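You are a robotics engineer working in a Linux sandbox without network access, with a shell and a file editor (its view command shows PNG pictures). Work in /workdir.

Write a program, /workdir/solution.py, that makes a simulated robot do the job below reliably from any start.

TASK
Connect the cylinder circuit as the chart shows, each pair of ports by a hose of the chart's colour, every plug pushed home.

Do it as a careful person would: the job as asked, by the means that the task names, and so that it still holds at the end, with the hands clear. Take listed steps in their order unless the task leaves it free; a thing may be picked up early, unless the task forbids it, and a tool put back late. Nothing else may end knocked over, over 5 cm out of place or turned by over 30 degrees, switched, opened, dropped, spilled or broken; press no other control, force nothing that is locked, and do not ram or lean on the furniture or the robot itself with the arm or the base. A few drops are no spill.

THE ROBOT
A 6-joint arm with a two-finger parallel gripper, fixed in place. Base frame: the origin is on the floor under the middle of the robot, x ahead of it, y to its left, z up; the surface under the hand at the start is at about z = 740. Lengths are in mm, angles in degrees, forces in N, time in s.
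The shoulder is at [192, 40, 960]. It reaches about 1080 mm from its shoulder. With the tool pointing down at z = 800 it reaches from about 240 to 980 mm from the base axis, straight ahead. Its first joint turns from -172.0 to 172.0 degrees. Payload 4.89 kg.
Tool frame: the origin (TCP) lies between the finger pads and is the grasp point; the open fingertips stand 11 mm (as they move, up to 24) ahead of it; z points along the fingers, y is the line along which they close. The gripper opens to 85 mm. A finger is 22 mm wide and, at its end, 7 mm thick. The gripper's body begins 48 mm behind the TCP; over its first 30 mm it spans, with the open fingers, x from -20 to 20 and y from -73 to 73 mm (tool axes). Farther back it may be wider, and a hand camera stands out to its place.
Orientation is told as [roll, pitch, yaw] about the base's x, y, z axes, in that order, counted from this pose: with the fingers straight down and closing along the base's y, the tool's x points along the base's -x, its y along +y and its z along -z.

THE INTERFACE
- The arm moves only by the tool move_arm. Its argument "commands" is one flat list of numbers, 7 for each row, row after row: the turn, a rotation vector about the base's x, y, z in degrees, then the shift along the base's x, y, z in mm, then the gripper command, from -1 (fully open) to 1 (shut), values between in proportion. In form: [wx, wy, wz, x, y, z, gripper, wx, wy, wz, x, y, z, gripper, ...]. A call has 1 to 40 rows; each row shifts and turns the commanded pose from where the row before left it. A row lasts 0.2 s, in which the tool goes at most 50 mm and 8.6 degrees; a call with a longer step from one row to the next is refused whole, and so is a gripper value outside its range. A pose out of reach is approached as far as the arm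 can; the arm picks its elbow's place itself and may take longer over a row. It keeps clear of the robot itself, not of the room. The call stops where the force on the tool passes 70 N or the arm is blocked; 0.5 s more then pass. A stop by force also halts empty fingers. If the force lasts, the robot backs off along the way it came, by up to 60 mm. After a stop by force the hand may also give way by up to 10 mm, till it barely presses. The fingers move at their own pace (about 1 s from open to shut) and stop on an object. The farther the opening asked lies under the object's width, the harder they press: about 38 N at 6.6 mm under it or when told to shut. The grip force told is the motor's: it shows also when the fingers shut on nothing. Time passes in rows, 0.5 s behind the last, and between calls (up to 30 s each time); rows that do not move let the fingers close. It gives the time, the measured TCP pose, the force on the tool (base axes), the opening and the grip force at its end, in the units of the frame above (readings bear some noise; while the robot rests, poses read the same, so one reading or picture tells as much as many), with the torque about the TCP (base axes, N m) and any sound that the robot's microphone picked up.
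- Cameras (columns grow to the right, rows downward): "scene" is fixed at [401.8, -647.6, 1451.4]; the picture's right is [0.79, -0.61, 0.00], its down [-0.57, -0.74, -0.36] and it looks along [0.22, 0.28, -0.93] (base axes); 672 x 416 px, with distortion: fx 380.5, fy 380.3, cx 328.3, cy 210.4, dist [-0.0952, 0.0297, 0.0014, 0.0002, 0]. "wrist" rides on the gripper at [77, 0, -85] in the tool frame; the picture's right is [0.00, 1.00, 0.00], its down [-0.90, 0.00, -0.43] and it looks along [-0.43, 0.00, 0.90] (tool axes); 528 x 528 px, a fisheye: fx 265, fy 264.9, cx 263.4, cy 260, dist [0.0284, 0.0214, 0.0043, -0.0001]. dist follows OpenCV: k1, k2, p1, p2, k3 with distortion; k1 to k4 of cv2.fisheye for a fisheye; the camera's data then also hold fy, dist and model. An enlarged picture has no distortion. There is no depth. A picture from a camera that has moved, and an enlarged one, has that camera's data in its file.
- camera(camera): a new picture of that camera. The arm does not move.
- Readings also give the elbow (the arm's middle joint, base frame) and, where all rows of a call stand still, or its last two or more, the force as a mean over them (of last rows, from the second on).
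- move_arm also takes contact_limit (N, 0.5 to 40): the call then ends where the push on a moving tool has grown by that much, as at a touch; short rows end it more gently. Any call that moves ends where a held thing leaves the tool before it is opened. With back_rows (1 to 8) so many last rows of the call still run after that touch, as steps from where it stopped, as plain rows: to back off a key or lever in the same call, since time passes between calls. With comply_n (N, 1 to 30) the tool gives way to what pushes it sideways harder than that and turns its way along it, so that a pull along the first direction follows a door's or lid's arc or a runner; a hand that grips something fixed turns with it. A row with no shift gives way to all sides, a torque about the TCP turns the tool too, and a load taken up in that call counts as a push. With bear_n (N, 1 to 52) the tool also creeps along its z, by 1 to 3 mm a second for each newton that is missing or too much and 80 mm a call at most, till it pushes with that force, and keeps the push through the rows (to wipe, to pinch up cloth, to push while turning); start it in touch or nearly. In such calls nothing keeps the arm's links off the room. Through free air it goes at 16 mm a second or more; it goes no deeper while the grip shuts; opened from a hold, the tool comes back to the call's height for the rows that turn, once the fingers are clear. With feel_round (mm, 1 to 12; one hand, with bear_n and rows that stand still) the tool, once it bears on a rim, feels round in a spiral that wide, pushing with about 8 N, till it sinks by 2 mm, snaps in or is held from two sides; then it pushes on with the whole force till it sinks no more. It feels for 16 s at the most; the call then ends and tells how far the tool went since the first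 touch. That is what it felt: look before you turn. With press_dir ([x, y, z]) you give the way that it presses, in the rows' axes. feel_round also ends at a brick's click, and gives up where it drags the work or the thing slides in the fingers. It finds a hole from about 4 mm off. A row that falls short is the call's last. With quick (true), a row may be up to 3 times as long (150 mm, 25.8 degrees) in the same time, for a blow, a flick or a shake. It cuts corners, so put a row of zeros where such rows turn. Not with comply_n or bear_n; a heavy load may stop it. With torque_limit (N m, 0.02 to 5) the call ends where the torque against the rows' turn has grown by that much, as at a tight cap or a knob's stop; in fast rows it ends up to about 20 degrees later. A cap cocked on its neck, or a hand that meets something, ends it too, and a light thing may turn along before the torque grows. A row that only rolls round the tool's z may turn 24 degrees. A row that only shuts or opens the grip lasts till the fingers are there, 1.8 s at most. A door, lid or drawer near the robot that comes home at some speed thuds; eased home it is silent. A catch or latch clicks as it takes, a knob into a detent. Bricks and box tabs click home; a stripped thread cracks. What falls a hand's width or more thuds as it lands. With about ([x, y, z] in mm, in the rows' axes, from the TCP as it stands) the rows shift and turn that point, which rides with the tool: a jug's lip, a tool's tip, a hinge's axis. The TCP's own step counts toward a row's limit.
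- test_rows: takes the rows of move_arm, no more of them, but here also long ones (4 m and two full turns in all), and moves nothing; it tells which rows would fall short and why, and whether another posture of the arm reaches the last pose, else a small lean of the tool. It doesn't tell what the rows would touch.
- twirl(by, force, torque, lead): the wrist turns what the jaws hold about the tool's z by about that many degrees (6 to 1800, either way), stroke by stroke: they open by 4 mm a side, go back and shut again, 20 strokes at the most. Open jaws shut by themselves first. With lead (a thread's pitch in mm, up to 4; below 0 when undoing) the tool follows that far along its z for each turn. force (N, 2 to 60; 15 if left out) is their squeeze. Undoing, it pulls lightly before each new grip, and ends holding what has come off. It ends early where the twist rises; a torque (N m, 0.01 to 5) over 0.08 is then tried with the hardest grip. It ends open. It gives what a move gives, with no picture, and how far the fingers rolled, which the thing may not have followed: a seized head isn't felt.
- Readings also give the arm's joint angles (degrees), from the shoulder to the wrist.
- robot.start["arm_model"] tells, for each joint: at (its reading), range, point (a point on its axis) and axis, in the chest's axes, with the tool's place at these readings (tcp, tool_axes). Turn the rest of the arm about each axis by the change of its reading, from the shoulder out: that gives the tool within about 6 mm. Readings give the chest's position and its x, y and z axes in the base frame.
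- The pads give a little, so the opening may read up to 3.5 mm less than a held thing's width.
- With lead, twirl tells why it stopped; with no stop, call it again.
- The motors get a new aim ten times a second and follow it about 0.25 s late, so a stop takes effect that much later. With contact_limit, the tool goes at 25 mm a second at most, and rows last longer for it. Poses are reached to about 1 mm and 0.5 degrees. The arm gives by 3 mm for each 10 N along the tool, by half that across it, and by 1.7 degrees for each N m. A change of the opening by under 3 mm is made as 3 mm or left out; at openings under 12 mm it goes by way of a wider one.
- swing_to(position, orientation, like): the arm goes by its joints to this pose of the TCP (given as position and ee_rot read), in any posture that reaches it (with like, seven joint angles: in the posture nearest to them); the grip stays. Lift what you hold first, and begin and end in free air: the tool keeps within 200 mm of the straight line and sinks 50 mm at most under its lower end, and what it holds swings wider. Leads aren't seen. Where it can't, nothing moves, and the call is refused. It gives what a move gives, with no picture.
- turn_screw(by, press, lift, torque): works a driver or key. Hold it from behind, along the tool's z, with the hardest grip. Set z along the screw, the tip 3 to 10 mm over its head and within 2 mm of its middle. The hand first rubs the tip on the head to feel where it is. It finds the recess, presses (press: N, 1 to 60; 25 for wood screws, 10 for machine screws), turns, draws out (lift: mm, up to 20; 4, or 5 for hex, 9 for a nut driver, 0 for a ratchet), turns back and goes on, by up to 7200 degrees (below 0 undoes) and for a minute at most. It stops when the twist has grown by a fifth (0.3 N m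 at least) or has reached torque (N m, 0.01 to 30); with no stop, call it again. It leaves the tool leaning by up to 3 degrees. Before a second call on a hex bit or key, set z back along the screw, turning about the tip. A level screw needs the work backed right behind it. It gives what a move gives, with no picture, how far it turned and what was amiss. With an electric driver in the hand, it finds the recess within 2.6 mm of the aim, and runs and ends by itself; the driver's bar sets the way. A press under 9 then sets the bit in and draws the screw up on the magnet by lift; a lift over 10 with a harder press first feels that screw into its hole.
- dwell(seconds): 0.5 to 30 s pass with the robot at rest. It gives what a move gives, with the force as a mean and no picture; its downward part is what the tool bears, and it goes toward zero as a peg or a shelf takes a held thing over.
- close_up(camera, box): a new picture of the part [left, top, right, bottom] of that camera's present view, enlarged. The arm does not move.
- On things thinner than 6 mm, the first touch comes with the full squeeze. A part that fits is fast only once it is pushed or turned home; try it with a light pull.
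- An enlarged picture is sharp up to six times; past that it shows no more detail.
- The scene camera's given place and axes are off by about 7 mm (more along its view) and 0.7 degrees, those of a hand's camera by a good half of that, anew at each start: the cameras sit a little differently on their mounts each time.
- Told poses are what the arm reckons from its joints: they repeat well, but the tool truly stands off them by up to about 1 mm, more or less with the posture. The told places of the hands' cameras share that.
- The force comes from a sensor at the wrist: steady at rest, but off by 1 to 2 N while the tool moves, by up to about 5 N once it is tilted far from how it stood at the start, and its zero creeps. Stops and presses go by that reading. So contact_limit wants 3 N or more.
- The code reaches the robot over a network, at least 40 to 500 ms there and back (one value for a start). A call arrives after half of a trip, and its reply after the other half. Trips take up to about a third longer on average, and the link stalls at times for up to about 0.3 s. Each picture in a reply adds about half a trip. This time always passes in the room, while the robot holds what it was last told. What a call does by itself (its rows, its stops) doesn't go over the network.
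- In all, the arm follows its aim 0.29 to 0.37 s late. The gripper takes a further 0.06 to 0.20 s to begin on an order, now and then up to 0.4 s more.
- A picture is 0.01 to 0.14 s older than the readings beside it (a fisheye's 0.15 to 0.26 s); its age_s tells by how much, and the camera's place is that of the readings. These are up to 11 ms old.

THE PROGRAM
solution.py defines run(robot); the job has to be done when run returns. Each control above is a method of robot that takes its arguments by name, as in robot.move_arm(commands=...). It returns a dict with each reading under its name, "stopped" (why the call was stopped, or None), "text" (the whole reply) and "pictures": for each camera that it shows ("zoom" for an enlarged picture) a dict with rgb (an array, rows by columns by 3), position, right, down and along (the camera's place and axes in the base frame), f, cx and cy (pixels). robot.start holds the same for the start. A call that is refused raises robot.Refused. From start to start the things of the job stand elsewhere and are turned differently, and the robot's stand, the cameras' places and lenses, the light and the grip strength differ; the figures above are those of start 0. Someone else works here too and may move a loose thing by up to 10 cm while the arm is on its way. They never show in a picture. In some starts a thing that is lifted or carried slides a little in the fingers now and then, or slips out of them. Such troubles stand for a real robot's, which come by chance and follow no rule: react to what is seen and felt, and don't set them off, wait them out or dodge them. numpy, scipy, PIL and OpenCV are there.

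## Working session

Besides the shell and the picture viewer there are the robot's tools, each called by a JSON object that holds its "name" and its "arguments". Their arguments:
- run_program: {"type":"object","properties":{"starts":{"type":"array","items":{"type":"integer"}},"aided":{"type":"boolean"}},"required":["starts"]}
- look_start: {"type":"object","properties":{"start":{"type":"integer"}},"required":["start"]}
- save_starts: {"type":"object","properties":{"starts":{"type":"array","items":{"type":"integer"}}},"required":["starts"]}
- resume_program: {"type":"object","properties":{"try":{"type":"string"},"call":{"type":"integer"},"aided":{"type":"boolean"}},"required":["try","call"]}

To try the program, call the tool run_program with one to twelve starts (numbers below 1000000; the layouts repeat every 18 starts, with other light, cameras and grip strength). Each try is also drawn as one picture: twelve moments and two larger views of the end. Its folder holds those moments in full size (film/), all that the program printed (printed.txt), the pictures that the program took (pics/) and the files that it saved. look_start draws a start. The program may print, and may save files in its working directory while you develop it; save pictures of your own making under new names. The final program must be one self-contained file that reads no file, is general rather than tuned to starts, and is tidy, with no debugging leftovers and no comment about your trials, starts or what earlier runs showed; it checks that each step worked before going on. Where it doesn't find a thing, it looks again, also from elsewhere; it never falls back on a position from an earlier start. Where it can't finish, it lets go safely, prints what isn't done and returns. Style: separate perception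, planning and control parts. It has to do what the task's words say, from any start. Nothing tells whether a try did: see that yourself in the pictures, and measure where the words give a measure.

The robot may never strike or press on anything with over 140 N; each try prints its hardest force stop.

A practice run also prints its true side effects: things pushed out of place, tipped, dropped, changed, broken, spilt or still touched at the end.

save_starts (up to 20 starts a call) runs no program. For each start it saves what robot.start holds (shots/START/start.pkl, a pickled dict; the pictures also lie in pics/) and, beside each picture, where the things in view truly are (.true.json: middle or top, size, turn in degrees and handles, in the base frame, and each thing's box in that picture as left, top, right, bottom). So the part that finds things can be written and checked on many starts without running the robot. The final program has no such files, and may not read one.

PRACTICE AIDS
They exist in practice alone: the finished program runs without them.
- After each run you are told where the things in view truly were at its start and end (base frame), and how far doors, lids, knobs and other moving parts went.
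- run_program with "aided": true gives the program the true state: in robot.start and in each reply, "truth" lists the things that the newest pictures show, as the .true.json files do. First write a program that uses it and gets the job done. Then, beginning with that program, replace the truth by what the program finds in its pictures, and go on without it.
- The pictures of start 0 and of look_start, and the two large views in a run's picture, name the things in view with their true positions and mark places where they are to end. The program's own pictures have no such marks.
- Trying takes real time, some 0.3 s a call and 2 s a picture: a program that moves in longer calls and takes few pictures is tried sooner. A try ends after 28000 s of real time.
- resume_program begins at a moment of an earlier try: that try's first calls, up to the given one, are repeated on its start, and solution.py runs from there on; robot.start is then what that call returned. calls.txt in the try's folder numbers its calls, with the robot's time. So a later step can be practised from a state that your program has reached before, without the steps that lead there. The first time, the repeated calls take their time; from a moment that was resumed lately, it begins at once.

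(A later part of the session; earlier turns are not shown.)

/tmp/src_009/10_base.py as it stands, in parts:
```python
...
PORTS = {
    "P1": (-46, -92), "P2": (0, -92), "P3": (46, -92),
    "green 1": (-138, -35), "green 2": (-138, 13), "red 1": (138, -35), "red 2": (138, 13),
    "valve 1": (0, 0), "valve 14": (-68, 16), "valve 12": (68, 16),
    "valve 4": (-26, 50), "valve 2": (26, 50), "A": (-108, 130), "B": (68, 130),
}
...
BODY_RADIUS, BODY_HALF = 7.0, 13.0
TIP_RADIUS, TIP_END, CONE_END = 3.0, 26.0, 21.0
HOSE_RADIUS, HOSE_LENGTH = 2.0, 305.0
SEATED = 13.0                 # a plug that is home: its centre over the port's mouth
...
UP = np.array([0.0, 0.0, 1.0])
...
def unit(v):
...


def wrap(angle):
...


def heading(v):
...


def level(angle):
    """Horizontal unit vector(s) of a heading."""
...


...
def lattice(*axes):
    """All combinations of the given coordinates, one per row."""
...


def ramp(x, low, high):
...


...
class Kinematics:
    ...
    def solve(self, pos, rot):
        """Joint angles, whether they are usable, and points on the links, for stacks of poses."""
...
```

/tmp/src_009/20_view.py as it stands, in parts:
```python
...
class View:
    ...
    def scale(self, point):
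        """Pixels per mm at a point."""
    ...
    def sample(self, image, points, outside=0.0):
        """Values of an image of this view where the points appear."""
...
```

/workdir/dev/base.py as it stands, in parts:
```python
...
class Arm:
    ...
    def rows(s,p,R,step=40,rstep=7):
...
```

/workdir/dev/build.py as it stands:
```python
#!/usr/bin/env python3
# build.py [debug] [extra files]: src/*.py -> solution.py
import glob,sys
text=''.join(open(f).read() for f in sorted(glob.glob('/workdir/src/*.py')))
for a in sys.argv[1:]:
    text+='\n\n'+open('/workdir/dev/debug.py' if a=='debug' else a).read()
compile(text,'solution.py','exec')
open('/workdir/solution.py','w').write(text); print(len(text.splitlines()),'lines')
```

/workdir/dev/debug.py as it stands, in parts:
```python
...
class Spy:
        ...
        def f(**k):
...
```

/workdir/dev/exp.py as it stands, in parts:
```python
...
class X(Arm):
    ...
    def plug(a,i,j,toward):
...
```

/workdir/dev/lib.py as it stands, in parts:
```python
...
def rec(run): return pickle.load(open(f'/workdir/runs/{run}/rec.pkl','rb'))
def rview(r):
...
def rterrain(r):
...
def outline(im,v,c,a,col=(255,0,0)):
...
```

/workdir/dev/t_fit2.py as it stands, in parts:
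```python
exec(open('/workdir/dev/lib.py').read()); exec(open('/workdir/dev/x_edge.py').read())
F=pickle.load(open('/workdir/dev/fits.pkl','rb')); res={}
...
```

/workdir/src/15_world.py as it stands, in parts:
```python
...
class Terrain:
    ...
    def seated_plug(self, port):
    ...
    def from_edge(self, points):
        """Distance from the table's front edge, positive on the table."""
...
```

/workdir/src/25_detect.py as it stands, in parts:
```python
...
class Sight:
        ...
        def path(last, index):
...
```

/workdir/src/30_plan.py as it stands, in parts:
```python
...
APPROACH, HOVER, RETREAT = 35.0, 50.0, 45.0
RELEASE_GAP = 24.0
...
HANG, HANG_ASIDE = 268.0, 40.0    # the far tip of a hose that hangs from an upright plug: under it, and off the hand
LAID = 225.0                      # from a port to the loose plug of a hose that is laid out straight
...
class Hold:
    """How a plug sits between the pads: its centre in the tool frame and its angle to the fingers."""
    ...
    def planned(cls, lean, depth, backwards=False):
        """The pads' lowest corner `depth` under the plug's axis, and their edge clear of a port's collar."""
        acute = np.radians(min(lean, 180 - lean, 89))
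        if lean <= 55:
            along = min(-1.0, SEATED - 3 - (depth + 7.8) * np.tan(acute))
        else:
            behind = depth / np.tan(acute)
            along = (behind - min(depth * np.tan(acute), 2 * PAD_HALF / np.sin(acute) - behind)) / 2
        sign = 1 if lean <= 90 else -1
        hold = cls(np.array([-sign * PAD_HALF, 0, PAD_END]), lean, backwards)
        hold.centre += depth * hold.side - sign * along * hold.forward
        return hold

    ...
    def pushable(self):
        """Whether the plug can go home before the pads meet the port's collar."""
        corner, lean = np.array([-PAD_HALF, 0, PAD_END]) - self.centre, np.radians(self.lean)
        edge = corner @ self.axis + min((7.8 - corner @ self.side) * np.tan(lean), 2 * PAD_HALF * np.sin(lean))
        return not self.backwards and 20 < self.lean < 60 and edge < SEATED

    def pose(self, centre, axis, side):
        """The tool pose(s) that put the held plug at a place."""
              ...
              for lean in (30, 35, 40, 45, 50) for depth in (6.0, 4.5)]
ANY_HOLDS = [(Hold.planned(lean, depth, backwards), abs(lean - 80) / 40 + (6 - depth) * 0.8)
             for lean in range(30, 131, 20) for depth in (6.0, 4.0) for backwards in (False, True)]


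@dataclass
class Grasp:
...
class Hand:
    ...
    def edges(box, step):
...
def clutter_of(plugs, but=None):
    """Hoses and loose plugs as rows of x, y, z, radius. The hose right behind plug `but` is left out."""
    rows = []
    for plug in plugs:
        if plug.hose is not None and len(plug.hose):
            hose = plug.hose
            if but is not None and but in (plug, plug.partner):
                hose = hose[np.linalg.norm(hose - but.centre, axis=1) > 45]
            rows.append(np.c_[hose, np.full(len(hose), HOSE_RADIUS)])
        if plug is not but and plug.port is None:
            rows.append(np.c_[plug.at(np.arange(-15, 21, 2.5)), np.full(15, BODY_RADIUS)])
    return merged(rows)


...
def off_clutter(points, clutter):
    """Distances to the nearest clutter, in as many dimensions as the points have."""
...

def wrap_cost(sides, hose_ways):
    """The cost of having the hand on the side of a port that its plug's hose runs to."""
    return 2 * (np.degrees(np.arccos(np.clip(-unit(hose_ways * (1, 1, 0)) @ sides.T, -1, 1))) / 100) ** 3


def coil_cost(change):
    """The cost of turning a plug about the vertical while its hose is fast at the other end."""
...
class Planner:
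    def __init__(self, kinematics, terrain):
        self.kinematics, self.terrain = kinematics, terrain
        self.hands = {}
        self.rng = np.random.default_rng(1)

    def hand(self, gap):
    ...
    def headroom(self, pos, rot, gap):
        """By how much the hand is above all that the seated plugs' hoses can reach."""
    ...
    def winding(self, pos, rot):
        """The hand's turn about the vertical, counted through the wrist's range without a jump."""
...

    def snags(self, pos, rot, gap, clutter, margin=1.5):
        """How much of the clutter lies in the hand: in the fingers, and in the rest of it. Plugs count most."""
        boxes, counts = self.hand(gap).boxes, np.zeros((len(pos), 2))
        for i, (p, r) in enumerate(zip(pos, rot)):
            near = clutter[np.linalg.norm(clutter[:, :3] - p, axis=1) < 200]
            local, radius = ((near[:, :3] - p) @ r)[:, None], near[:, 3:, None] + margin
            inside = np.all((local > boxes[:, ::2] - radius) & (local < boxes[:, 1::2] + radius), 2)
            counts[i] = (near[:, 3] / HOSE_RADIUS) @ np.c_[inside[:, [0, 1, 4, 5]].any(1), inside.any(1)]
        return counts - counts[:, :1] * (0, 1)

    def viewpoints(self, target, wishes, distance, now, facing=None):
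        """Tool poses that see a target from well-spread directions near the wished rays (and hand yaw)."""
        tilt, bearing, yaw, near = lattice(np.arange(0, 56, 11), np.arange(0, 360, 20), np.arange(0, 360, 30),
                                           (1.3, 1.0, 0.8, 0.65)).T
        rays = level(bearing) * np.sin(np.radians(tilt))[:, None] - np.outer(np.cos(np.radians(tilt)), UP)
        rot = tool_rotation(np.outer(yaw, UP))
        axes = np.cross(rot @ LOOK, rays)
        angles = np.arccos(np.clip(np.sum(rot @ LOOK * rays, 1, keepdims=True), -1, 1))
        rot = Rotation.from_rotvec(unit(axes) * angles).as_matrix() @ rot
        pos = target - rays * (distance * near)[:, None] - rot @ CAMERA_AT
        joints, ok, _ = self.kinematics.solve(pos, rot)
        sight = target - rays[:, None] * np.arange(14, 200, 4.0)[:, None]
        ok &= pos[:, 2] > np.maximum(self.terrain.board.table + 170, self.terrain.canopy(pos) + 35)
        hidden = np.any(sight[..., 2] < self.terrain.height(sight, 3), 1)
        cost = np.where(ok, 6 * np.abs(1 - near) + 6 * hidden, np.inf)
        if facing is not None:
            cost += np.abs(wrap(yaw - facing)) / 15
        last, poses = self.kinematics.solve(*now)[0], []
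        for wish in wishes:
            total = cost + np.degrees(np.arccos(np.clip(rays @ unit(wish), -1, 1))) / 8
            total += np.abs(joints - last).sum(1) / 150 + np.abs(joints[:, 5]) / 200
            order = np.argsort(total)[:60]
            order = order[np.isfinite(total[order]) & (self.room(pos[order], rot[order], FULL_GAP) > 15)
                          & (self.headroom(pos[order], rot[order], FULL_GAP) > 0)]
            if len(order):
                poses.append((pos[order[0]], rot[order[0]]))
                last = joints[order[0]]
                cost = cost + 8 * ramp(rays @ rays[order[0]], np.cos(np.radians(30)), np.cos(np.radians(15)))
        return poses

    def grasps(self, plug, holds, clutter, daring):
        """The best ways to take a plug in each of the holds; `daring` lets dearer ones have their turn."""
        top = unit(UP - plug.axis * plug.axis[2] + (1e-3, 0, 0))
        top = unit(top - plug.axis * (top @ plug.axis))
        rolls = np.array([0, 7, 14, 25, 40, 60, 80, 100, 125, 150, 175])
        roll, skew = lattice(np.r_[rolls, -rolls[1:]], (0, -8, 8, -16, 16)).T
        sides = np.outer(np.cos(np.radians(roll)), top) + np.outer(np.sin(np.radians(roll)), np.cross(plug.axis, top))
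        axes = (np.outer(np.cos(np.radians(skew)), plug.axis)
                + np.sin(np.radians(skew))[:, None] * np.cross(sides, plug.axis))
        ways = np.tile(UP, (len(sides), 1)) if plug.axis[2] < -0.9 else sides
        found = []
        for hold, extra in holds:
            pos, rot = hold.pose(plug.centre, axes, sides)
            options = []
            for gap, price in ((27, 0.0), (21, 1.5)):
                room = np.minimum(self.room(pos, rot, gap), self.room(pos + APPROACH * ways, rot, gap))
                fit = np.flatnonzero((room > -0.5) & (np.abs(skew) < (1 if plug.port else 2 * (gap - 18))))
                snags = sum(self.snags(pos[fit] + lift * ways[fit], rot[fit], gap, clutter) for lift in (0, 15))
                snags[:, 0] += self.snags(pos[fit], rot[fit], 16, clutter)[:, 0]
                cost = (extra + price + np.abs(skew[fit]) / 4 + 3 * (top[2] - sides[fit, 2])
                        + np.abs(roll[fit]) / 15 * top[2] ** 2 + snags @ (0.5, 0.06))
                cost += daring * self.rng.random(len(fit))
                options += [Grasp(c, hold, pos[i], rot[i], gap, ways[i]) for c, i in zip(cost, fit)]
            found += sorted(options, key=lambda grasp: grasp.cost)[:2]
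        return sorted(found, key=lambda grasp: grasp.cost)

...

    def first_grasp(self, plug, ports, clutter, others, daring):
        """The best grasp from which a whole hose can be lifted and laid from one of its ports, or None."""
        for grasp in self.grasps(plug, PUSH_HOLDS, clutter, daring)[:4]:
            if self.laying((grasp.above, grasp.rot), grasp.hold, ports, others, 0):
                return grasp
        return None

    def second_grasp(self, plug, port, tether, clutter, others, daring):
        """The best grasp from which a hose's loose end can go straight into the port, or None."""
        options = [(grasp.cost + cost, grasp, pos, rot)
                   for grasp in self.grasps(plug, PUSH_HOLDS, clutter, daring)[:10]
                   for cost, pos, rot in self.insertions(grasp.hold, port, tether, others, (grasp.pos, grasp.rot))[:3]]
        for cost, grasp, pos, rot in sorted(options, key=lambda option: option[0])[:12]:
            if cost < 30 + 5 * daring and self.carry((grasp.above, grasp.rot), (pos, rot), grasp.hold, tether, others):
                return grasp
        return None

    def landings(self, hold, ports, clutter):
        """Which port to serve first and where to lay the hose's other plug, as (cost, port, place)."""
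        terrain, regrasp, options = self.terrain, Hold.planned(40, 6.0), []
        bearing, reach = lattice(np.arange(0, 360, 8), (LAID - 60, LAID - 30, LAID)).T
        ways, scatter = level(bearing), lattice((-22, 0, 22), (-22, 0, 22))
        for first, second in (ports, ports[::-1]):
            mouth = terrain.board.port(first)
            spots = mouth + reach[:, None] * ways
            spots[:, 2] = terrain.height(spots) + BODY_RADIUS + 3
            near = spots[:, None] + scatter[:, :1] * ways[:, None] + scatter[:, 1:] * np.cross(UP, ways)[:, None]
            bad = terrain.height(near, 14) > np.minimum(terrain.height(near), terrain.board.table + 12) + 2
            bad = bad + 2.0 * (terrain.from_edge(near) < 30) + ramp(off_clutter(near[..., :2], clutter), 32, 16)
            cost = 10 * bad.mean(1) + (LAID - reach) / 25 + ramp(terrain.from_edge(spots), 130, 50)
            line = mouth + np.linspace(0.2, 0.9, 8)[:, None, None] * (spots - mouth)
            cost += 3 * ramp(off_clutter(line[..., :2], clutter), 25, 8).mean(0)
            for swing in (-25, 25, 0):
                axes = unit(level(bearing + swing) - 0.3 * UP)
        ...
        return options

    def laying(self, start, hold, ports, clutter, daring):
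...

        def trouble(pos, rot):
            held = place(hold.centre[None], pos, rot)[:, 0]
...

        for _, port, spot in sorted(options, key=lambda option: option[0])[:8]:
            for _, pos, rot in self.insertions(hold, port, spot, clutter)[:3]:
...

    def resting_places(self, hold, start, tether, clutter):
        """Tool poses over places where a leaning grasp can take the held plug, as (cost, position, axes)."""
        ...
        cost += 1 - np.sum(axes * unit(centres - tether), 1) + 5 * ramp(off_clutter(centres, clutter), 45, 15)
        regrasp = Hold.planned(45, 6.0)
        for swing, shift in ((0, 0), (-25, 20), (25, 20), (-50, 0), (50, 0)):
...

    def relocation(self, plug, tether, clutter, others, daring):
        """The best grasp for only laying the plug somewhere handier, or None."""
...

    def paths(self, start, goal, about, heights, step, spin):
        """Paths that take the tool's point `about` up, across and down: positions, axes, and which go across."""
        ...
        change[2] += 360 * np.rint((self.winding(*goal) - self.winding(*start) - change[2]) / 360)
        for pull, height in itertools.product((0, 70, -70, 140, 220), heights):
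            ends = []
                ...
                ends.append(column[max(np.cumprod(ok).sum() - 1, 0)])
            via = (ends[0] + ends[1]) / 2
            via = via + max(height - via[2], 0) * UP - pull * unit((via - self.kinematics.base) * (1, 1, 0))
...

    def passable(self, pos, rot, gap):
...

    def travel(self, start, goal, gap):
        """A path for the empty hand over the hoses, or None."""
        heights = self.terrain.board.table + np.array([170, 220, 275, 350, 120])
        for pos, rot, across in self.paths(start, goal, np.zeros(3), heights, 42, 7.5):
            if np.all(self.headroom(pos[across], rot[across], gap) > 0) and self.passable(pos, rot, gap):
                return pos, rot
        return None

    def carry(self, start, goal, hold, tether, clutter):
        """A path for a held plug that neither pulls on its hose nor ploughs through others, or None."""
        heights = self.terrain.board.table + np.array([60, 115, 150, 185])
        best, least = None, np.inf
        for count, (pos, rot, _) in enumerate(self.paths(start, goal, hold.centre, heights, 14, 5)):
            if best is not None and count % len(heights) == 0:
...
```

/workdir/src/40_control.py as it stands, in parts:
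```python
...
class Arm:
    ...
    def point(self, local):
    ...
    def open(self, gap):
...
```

```bash
cd /workdir && cp src/27_hand.py dev/old_hand.py && cat > src/27_hand.py <<'E'


def plug_edges():
    """A plug's edges as seen from its side (along, towards the camera, across), and their normals."""
    rims = [(26, 2.0, 50, 6), (25, 3.0, 50, 4), (13, 7.0, 60, 10), (-12, 7.0, 45, 2), (-13, 4.5, 60, 10),
            (-21, 2.5, 50, 8)]
    points = []
    for along, radius, spread, count in rims:
        angles = np.radians(np.linspace(-spread, spread, count))
        points += [(along, radius * np.cos(a), radius * np.sin(a), 1, 0, 0) for a in angles]
    for (first, last), radii, count in (((14.5, 24.5), (3, 3), 6), ((-11, 12), (7, 7), 6), ((-14, -20), (4.3, 3.2), 3)):
        for along, radius in np.linspace((first, radii[0]), (last, radii[1]), count):
            points += [(along, radius ** 2 / 125, side * radius, 0, 0, 1) for side in (-1, 1)]
    return np.array(points).reshape(-1, 2, 3)


PLUG_EDGES = plug_edges()
SEATED_EDGES = PLUG_EDGES[PLUG_EDGES[:, 0, 0] <= BODY_HALF]


def edge_score(view, centres, axes, blur, edges=PLUG_EDGES):
    """From 0 to 1, how sharp a view is across the edges of plugs at trial places."""
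    if ("smooth", blur) not in view.cache:
        view.cache["smooth", blur] = cv2.GaussianBlur(np.sqrt(view.rgb + 6), (0, 0), blur * view.scale(view.target))
    across = unit(np.cross(axes, view.origin - centres))
    frames = np.stack([axes, np.cross(across, axes), across], 1)
    inner, outer = (view.sample(view.cache["smooth", blur], centres[:, None] + (edges[:, 0] + shift) @ frames)
                    for shift in (-blur * edges[:, 1], blur * edges[:, 1]))
    step = np.linalg.norm(inner - outer, axis=2)
    return np.mean(step / (step + 1.4), 1)


def sharpen(plug, views):
    """Move a roughly fitted plug on to its edges, which shadows do not blur as they do its outline."""
    rng, shape = np.random.default_rng(0), (600, 3)
    centres, axes = plug.centre, plug.axis
    for spread, blur in ((1.4, 0.7), (1.0, 0.5), (0.7, 0.5), (0.5, 0.35), (0.35, 0.35), (0.25, 0.25), (0.18, 0.25)):
        centres = np.resize(centres, shape) + rng.normal(size=shape) * spread
        axes = unit(np.resize(axes, shape) + rng.normal(size=shape) * spread * 0.057)
        elite = np.argsort(-sum(edge_score(view, centres, axes, blur) for view in views))[:20]
        centres, axes = centres[elite], axes[elite]
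    plug.centre, plug.axis = centres[:10].mean(0), unit(axes[:10].mean(0))


def fit_held(view, centre, lean):
    """The tip (tool frame) and lean of a held plug from its edges, near an expected hold; and a score."""
    pos, rot, _ = view.hand
    axis = np.array([np.sin(np.radians(lean)), 0, np.cos(np.radians(lean))])
    moves = np.array([axis, np.cross((0, 1, 0), axis), (0, 1, 0)])

    def placed(trials):
        tilt, skew = np.radians(lean + trials[:, 3]), np.radians(trials[:, 4])
        return centre + trials[:, :3] @ moves, unit(np.stack([np.sin(tilt), skew, np.cos(tilt)], 1))

    def score(trials, blur):
        centres, axes = placed(trials)
        return edge_score(view, centres @ rot.T + pos, axes @ rot.T, blur)

    def best_of(trials, blur, count):
        prior = 0.004 * np.log1p((trials / (3.0, 1.5, 0.6, 3.0, 2.0)) ** 2).sum(1)
        return trials[np.argsort(prior - score(trials, blur))[:count]]

    rng = np.random.default_rng(0)
    trials = lattice(np.arange(-10, 10.1, 0.3), np.arange(-6, 6.1, 1.5), [0], np.arange(-25, 26, 5), [0])
    trials = best_of(trials, 0.3, 100)[:, None] + lattice([0], [0], np.arange(-1, 1.1, 0.25), [0], np.arange(-5, 6))
    trials = best_of(trials.reshape(-1, 5), 0.2, 40)
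    sight = moves @ ((view.origin - pos) @ rot - centre)
    for spread in (1.0, 0.8, 0.6, 0.5, 0.4, 0.3, 0.2, 0.2):
        steps = rng.normal(size=(1200, 5)) * spread * (0.2, 1.0, 0.15, 2.5, 0.7)
        steps[:, 0] += steps[:, 1] * sight[0] / sight[1]
        trials = best_of(np.repeat(trials, 30, axis=0) + steps, 0.2 if spread > 0.6 else 0.12, 40)
    best = trials[:10].mean(0, keepdims=True)
    centres, axes = placed(best)
    return centres[0] + TIP_END * axes[0], lean + best[0, 3], float(score(best, 0.12)[0])
E
cat > dev/t_held2.py <<'E'
exec(open('/workdir/dev/lib.py').read())
G=dict(globals()); exec(open('/workdir/dev/old_hand.py').read(),G); rows=[]
for run in sys.argv[1:]:
  for r in rec(run):
    if r['tag']=='view' and r['radius']==29:
        v=rview(r); H=Hold(**r['hold']); t=time.time(); a=fit_held(v,H.centre,H.lean); t=time.time()-t; b=G['fit_held'](v,H.centre,H.lean)
        d=a[0]-b[0]; d=np.array([d@H.axis,d@H.side,d[1],a[1]-b[1],a[2],b[2]]); rows.append(d)
        if np.abs(d[:3]).max()>.7 or a[2]<.45: print(run,r['call'],d,'%.1fs'%t)
print(len(rows),np.mean(rows,0),np.std(rows,0),np.min(rows,0))
E
python3 dev/t_held2.py 010_start4 010_start7 &
cat > dev/t_seat.py <<'E'
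exec(open('/workdir/dev/lib.py').read())
for run in sys.argv[1:]:
    R=rec(run); i=[i for i,r in enumerate(R) if r['tag']=='lying'][-1]; V=[rview(r) for r in R[i-3:i]]; T=rterrain(R[i-1]); out=[]
    for p in T.seated:
        h=np.arange(-3,12,.25); c=T.seated_plug(p).centre+np.outer(h,UP); s=sum(edge_score(v,c,np.tile(-UP,(len(h),1)),.5,SEATED_EDGES) for v in V)/3
        out.append('%s %.1f(%.2f)'%(p,h[s.argmax()],s.max()))
    print(run,'; '.join(out))
E
python3 dev/t_seat.py 010_start1 010_start2 010_start17; wait
```

```text
010_start1 valve 1 -0.5(0.47); P2 -0.8(0.48); valve 4 -0.2(0.50); A -0.8(0.53); B -0.2(0.50); valve 2 0.0(0.51); valve 14 -1.0(0.50); green 2 2.8(0.47); valve 12 -0.5(0.50); red 2 -0.2(0.46); P1 -1.0(0.48); green 1 -1.0(0.52); red 1 0.0(0.51); P3 -1.2(0.49)
010_start2 P2 -0.2(0.40); valve 1 0.5(0.40); valve 4 0.8(0.43); A 0.8(0.33); B 0.8(0.42); valve 2 1.2(0.42); valve 14 -0.2(0.41); green 2 1.0(0.42); valve 12 -0.8(0.41); red 2 -0.2(0.47); green 1 -0.8(0.39); P1 0.5(0.41); red 1 -0.2(0.47); P3 0.2(0.41)
010_start17 valve 1 0.0(0.45); P2 0.0(0.41); valve 4 -0.2(0.49); A -1.0(0.45); B 0.0(0.49); valve 2 0.5(0.49); valve 14 -0.8(0.48); green 2 -0.5(0.42); valve 12 -1.0(0.42); red 2 -0.8(0.48); P1 -0.5(0.46); green 1 -1.0(0.43); P3 0.0(0.42); red 1 -0.8(0.46)
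010_start4 259 [ 0.16  1.49 -0.03  3.25  0.56  0.53] 0.3s
010_start7 313 [-0.04 -0.77  0.04 -1.51  0.51  0.5 ] 0.3s
010_start7 412 [-0.15  0.   -0.01 -0.45  0.45  0.42] 0.3s
67 [-0.    0.03 -0.01  0.1   0.57  0.54] [0.05 0.22 0.06 0.49 0.04 0.05] [-0.15 -0.77 -0.38 -1.51  0.45  0.4 ]
```

```bash
cd /workdir && cp -r src dev/src_010 && python3 - <<'E'
import re
p='src/30_plan.py'; s=open(p).read()
def rep(a,b):
    global s
    assert s.count(a)==1,(s.count(a),a); s=s.replace(a,b)
def between(a,b,new):
    global s
    i=s.index(a); j=s.index(b,i); s=s[:i]+new+s[j:]
rep("along = min(-1.0, SEATED - 3 - (depth + 7.8) * np.tan(acute))","along = min(-2.5, SEATED - 3 - (depth + 7.8) * np.tan(acute))")
rep("min((7.8 - corner @ self.side)","min((4.5 - corner @ self.side)")
rep("20 < self.lean < 60 and edge < SEATED","20 < self.lean < 60 and edge < SEATED + 0.5")
rep("""            rows.append(np.c_[plug.at(np.arange(-15, 21, 2.5)), np.full(15, BODY_RADIUS)])
""","""            along = np.arange(-20, 25, 4.0)
            rows.append(np.c_[plug.at(along), np.interp(along, (-20, -8, 8, 16), (3, BODY_RADIUS, BODY_RADIUS, 3))])
""")
rep("""ANY_HOLDS = [(Hold.planned(lean, depth, backwards), abs(lean - 80) / 40 + (6 - depth) * 0.8)
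             for lean in range(30, 131, 20) for depth in (6.0, 4.0) for backwards in (False, True)]
""","""ANY_HOLDS = [(Hold.planned(lean, depth, backwards), abs(lean - 80) / 40 + (6 - depth) * 0.8)
             for lean in range(30, 131, 20) for depth in (6.0, 4.0) for backwards in (False, True)]
USUAL_HOLD = Hold.planned(42, 6.0)
SIDES = level(np.arange(0, 360, 10.0))    # of a port, on which the hand may stand
""")
rep("""        self.hands = {}
        self.rng""","""        self.pairs = {}               # port -> the port that the chart joins it to
        self.hands = {}
        self.rng""")
between("    def snags(","    def viewpoints(",'''    def snags(self, pos, rot, gap, clutter, margin=1.0):
        """How much of the clutter lies in the hand: in the fingers, and in the rest of it. Plugs count most."""
        boxes, counts = self.hand(gap).boxes, np.zeros((len(pos), 2))
        for i, (p, r) in enumerate(zip(pos, rot)):
            near = clutter[np.linalg.norm(clutter[:, :3] - p, axis=1) < 200]
            local = ((near[:, :3] - p) @ r)[:, None]
            apart = np.linalg.norm(local - np.clip(local, boxes[:, ::2], boxes[:, 1::2]), axis=2)
            inside = ramp(apart - near[:, 3:], margin + 1, margin - 2)
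            counts[i] = (near[:, 3] / HOSE_RADIUS) @ np.c_[inside[:, [0, 1, 4, 5]].max(1), inside.max(1)]
        return counts - counts[:, :1] * (0, 1)

''')
between("        ways = np.tile(UP, (len(sides), 1))","    def first_grasp(",'''        upright = plug.axis[2] < -0.9
        ways = np.tile(UP, (len(sides), 1)) if upright else sides
        found = []
        for hold, extra in holds:
            centred, rot = hold.pose(plug.centre, axes, sides)
            options = []
            for gap, aside, price in ((27, 0, 0.0), (21, 0, 1.2), (27, 4, 1.5), (27, -4, 1.5)):
                if (aside and upright) or any(grasp.cost < extra + price for grasp in options):
                    break
                pos = centred + aside * rot[..., 1]
                room = np.minimum(self.room(pos, rot, gap), self.room(pos + APPROACH * ways, rot, gap))
                fit = np.flatnonzero((room > -0.5) & (np.abs(skew) < (1 if upright else 2 * gap - 36 - 4 * abs(aside))))
                snags = sum(self.snags(pos[fit] + lift * ways[fit], rot[fit], gap, clutter) for lift in (0, 10))
                snags[:, 0] += self.snags(pos[fit], rot[fit], 16, clutter)[:, 0]
                cost = (extra + price + np.abs(skew[fit]) / 4 + 3 * (top[2] - sides[fit, 2])
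                        + np.abs(roll[fit]) / 15 * top[2] ** 2 + snags @ (0.5, 0.06))
                cost += daring * self.rng.random(len(fit))
                options += [Grasp(c, hold, pos[i], rot[i], gap, ways[i])
                            for c, i, jam in zip(cost, fit, snags[:, 0]) if jam < 12 + 4 * daring]
            found += sorted(options, key=lambda grasp: grasp.cost)[:2]
        return sorted(found, key=lambda grasp: grasp.cost)

    def drape_cost(self, port):
        """A finished loop falls away from the hand: for each side, the cost of its falling over free ports."""
        board = self.terrain.board
        start, end = board.port(port), board.port(self.pairs[port])
        normal, half = unit(np.cross(UP, end - start)), np.linalg.norm(end - start) / 2
        places = np.array([board.port(name) for name in self.pairs]) - (start + end) / 2
        out, along = places @ normal, places @ unit(end - start)
        covered = (np.hypot(out / 140, along / (half + 25)) < 1) & (np.abs(out) > 1)
        bias = np.sign(out) @ (covered & [name not in self.terrain.seated for name in self.pairs])
        return 1.5 * (abs(bias) - bias * SIDES @ normal)

    def stances(self, hold, port, clutter):
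        """For each side of a port: the hand's pose with the held plug home, and the cost of that pose."""
        pos, rot = hold.pose(self.terrain.board.port(port) + SEATED * UP, -UP, SIDES)
        stations = (pos + 2 * UP, pos + HOVER * UP, pos - RETREAT * rot[..., 2])
        room = np.min([self.room(p, rot, RELEASE_GAP) for p in stations], 0)
        snags = sum(self.snags(p, rot, RELEASE_GAP, clutter, margin) for p in stations[:2] for margin in (2, 12))
        cost = snags @ (0.08, 0.08) + 2 * ramp(np.abs(self.kinematics.solve(pos, rot)[0][:, 5]), 150, 170)
        return pos, rot, np.where(room > -1, cost + self.drape_cost(port), np.inf)

    def hover(self, hold, pos, rot, clutter, wary=False):
        """Where to come down for a stance: over the port, or beside hoses that the plug would press on to it."""
        mouth = pos + rot @ hold.centre - SEATED * UP
        shifts = np.vstack([np.zeros(3), 18 * SIDES[::3], 28 * SIDES[::3]])
        low = clutter[np.abs(clutter[:, 2] - mouth[2] - 30) < 32]
        cost = 3 * ramp(off_clutter((mouth + shifts)[:, :2], low), 22, 10) + np.linalg.norm(shifts, axis=1) / 28
        if wary:
            cost += np.r_[9, self.rng.random(len(shifts) - 1)]
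        rots = np.tile(rot, (len(shifts), 1, 1))
        free = self.terrain.height(mouth + shifts, 10) < mouth[2] + 0.5
        for height in (TIP_END - SEATED, HOVER):
            free &= self.room(pos + shifts + height * UP, rots, 14) > 0
        return pos + shifts[np.argmin(np.where(free, cost, np.inf))] + HOVER * UP

    def insertions(self, hold, port, tether, clutter, start, shunned=None):
        """The best tool poses for coming down to a port, as (cost, position, axes), off a side that has failed."""
        pos, rot, cost = self.stances(hold, port, clutter)
        cost = cost + wrap_cost(tether - self.terrain.board.port(port))
        cost += coil_cost(self.winding(pos, rot) - self.winding(*start))
        if shunned is not None:
            cost += 3 * ramp(SIDES @ shunned, 0.8, 0.95)
        return [(cost[i], self.hover(hold, pos[i], rot[i], clutter, shunned is not None), rot[i])
                for i in np.argsort(cost)[:8] if np.isfinite(cost[i])]

''')
rep('''def wrap_cost(sides, hose_ways):
    """The cost of having the hand on the side of a port that its plug's hose runs to."""
    return 2 * (np.degrees(np.arccos(np.clip(-unit(hose_ways * (1, 1, 0)) @ sides.T, -1, 1))) / 100) ** 3
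''','''def wrap_cost(hose_way):
    """For each side of a port, the cost of having the hand where its plug's hose runs to."""
    return 2 * (np.abs(wrap(heading(SIDES) - heading(-hose_way))) / 100) ** 3
''')
between("    def landings(","        def trouble(",'''    def handiness(self, centres, bearing, dip, scatter, clutter):
        """The cost of taking plugs that come to lie about so, and the tool's poses for it."""
        cost = 0.0
        for along, aside, swing, price in ((-1.2, 0, 0, 3), (0.5, 1, 25, 3), (0.5, -1, -25, 3), (0, 0, 0, 12)):
            axes = unit(level(bearing + swing) - dip * UP)
            at = centres + scatter * (along * level(bearing) + aside * level(bearing + 90))
            at[:, 2] = self.terrain.height(at) + BODY_RADIUS + 1 + 9 * dip
            pos, rot = USUAL_HOLD.pose(at, axes, unit(UP - axes * axes[:, 2:]))
            cost = cost + price * (self.room(pos, rot, 27) < 0)
        return cost + self.snags(pos, rot, 27, clutter, 8) @ (0.08, 0.08), pos, rot

    def landings(self, hold, ports, clutter):
        """Ways to lay a hose out from either port, as (cost, port, stance, where to set the other plug down).

        The more the hose has to twist round the hand, the nearer and the more aslant that plug ends up.
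        """
        terrain, table, options = self.terrain, self.terrain.board.table, []
        side, twist, reach = lattice(np.arange(len(SIDES)), np.arange(-80, 81, 20), (LAID - 35, LAID)).T
        side = side.astype(int)
        bearing = heading(-SIDES[side]) + twist
        ways, aside = level(bearing), level(bearing + 90)
        drawn = np.minimum(reach, LAID - 0.6 * np.abs(twist)) - 15
        scatter = lattice((-22, 0, 22), (-22, 0, 22))
        for first, second in (ports, ports[::-1]):
            mouth = terrain.board.port(first)
            aims = mouth + reach[:, None] * ways
            aims[:, 2] = terrain.height(aims) + BODY_RADIUS + 3
            spots = mouth + drawn[:, None] * ways - 0.2 * twist[:, None] * aside
            cost, pos, rot = self.handiness(spots, bearing + 0.43 * twist, 0.3, 20, clutter)
            for weight, places in ((1.0, spots), (0.5, aims)):
                near = places[:, None] + scatter[:, :1] * ways[:, None] + scatter[:, 1:] * aside[:, None]
                bad = (terrain.height(near, 14) > table + 12) + 0.3 * (terrain.height(near, 3) > table + 1)
                bad += 2.0 * (terrain.from_edge(near) < 30) + ramp(off_clutter(near[..., :2], clutter), 32, 16)
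                cost += weight * (10 * bad.mean(1) + ramp(terrain.from_edge(places), 130, 50))
            line = mouth + np.linspace(0.2, 0.9, 8)[:, None, None] * (spots - mouth)
            cost += 3 * ramp(off_clutter(line[..., :2], clutter), 25, 8).mean(0)
            cost += (LAID - reach) / 25 + 1.5 * (twist / 80) ** 2
            end_pos, end_rot, price = self.stances(USUAL_HOLD, second, clutter)
            price = price + wrap_cost(mouth - terrain.board.port(second))
            cost += (price + coil_cost(self.winding(end_pos, end_rot) - self.winding(pos, rot)[:, None])).min(1)
            pos, rot, price = self.stances(hold, first, clutter)
            options += [(c, first, (pos[i], rot[i]), aim)
                        for c, i, aim in zip(cost + price[side], side, aims) if np.isfinite(c)]
        return options

    def laying(self, start, hold, ports, clutter, daring):
        """How to lift a hose clear, set its hanging plug down and draw the held one over a port.

        Gives the port, the other plug's place and the path, or None.
        """
        terrain = self.terrain
        heights = terrain.board.table + np.array([360, 440, 540])
        options = [(cost + np.linalg.norm((spot - start[0])[:2]) / 120 + daring * self.rng.random(), port, stance, spot)
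                   for cost, port, stance, spot in self.landings(hold, ports, clutter)]

''')
between("        for _, port, spot in sorted(options","    def resting_places(",'''        for _, port, (pos, rot), spot in sorted(options, key=lambda option: option[0])[:30]:
            way = unit((spot - terrain.board.port(port)) * (1, 1, 0))
            pivot = spot + TIP_END * way - (BODY_RADIUS + 3) * UP
            end = self.hover(hold, pos, rot, clutter) + rot @ hold.centre - pivot
            share = np.linspace(0, 1, 24)[:, None]
            angle, radius = share * np.arccos(unit(end)[2]), HANG + share * (np.linalg.norm(end) - HANG)
            arc = pivot + radius * (np.cos(angle) * UP + np.sin(angle) * unit(end * (1, 1, 0))) - rot @ hold.centre
            arc += (1 - share) * HANG_ASIDE * (rot @ hold.side)
            arc_rot = np.tile(rot, (len(arc), 1, 1))
            paths = (path[:2] for path in self.paths(start, (arc[0], rot), hold.centre, heights, 18, 5))
            paths = [path for path in paths if self.passable(*path, 14)] if self.passable(arc, arc_rot, 14) else []
            if paths:
                lift, lift_rot = min(paths, key=lambda path: trouble(*path))
                return port, spot, (np.vstack([lift, arc[1:]]), np.concatenate([lift_rot, arc_rot[1:]]))
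        return None

''')
between("        regrasp = Hold.planned(45, 6.0)","    def relocation(",'''        cost += 2 * ramp(np.linalg.norm(pos - start[0], axis=1), 50, 35)
        for swing in (-25, 0, 25):
            outward = unit((centres - self.kinematics.base) * (1, 1, 0))
            cost += 4 * ~self.kinematics.solve(*USUAL_HOLD.pose(centres + 20 * outward, level(bearing + swing), UP))[1]
        order = np.argsort(np.where(self.kinematics.solve(pos, rot)[1], cost, np.inf))[:200]
        pos, rot = pos[order], rot[order]
        cost = cost[order] + self.handiness(centres[order], bearing[order], 0, 10, clutter)[0]
        room = np.minimum(self.room(pos, rot, RELEASE_GAP), self.room(pos + APPROACH * UP, rot, RELEASE_GAP))
        return [(cost[i], pos[i] + APPROACH * UP, rot[i]) for i in np.argsort(cost) if room[i] > 0]

''')
between("        for pull, height in itertools.product((0, 70","            via = (ends[0]",'''        tops = [(height, self.rise(p0, r0, about, height), self.rise(p1, r1, about, height)) for height in heights]
        for pull, (height, *ends) in itertools.product((0, 70, -70, 140, 220), tops):
''')
rep('''    def paths(self, start''','''    def rise(self, point, rot, about, height):
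        """How far the tool's point `about` can go up to a height in a line, which slants where reach is short."""
        outward = unit((point - self.kinematics.base) * (1, 1, 0))
        ways = UP - np.outer((0, 0.2, -0.2, 0.45, -0.45, 0.8), outward)
        lines = point + ways[:, None] * np.linspace(0, max(height - point[2], 0), 12)[:, None]
        ok = self.kinematics.solve(lines + 8 * UP - rot @ about, np.tile(rot, (*lines.shape[:2], 1, 1)))[1]
        counts = np.cumprod(ok[:, 1:], 1).sum(1)
        return lines[counts.argmax(), counts.max()]

    def paths(self, start''')
between("    def travel(self","    def carry(",'''    def travel(self, start, goal, gap):
        """The path for the empty hand that keeps best over the hoses, or None."""
        heights = self.terrain.board.table + np.array([170, 220, 275, 350, 120])
        best, least = None, np.inf
        for pos, rot, across in self.paths(start, goal, np.zeros(3), heights, 42, 7.5):
            depth = np.maximum(-self.headroom(pos[across], rot[across], gap), 0).sum()
            if depth < least and self.passable(pos, rot, gap):
                best, least = (pos, rot), depth
            if least == 0:
                break
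        return best

''')
rep("""            if cost < 30 + 5 * daring and self.carry""","""            if cost < 25 + 5 * daring and self.carry""")
open(p,'w').write(s)
E
python3 dev/build.py debug
```

```text
2028 lines
```

```bash
cd /workdir && cat > dev/t_seat.py <<'E'
exec(open('/workdir/dev/lib.py').read())
for run in sys.argv[1:]:
  R=rec(run); S=[];E=[]
  for i in [i for i,r in enumerate(R) if r['tag']=='lying']:
    V=[rview(r) for r in R[i-3:i] if r['tag']=='view' and r['radius']==185]; T=rterrain(R[i-1]); out=[]
    for p in PORTS:
        h=np.arange(-3,12,.25); c=T.board.port(p)+13*UP+np.outer(h,UP); s=sum(edge_score(v,c,np.tile(-UP,(len(h),1)),.5,SEATED_EDGES) for v in V)/len(V)
        (S if p in T.seated else E).append((h[s.argmax()],s.max()))
  S,E=np.array(S),np.array(E); print(run,'seated h',np.percentile(S[:,0],[0,10,50,90,100]),'s',np.percentile(S[:,1],[0,10,50,100]),'| empty s',np.percentile(E[:,1],[0,50,90,100]),'near home',E[np.abs(E[:,0])<1.3,1].max())
E
python3 dev/t_seat.py 010_start1 010_start2 010_start17 & python3 dev/t_seat.py 010_start4 010_start7 010_start12; wait
```

```text
010_start1 seated h [-1.25 -0.88 -0.25  0.25  4.25] s [0.42 0.46 0.5  0.53] | empty s [0.2  0.27 0.32 0.34] near home 0.2678478956222534
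010_start2 seated h [-1.75 -0.75  0.    1.25  4.  ] s [0.31 0.38 0.41 0.47] | empty s [0.24 0.3  0.33 0.34] near home 0.31052517890930176
010_start17 seated h [-1.   -0.75 -0.25  0.5   0.75] s [0.4  0.42 0.46 0.52] | empty s [0.2  0.28 0.3  0.31] near home 0.26468077301979065
010_start4 seated h [-1.   -0.75 -0.25  0.95  2.75] s [0.4  0.42 0.45 0.49] | empty s [0.22 0.28 0.32 0.35] near home 0.3030083477497101
010_start7 seated h [-1.5  -1.   -0.5   0.    0.25] s [0.38 0.41 0.46 0.53] | empty s [0.22 0.29 0.3  0.32] near home 0.2688666582107544
010_start12 seated h [-3.   -1.5  -0.75  0.25  1.75] s [0.27 0.38 0.41 0.46] | empty s [0.22 0.29 0.33 0.37] near home 0.32823553681373596
```

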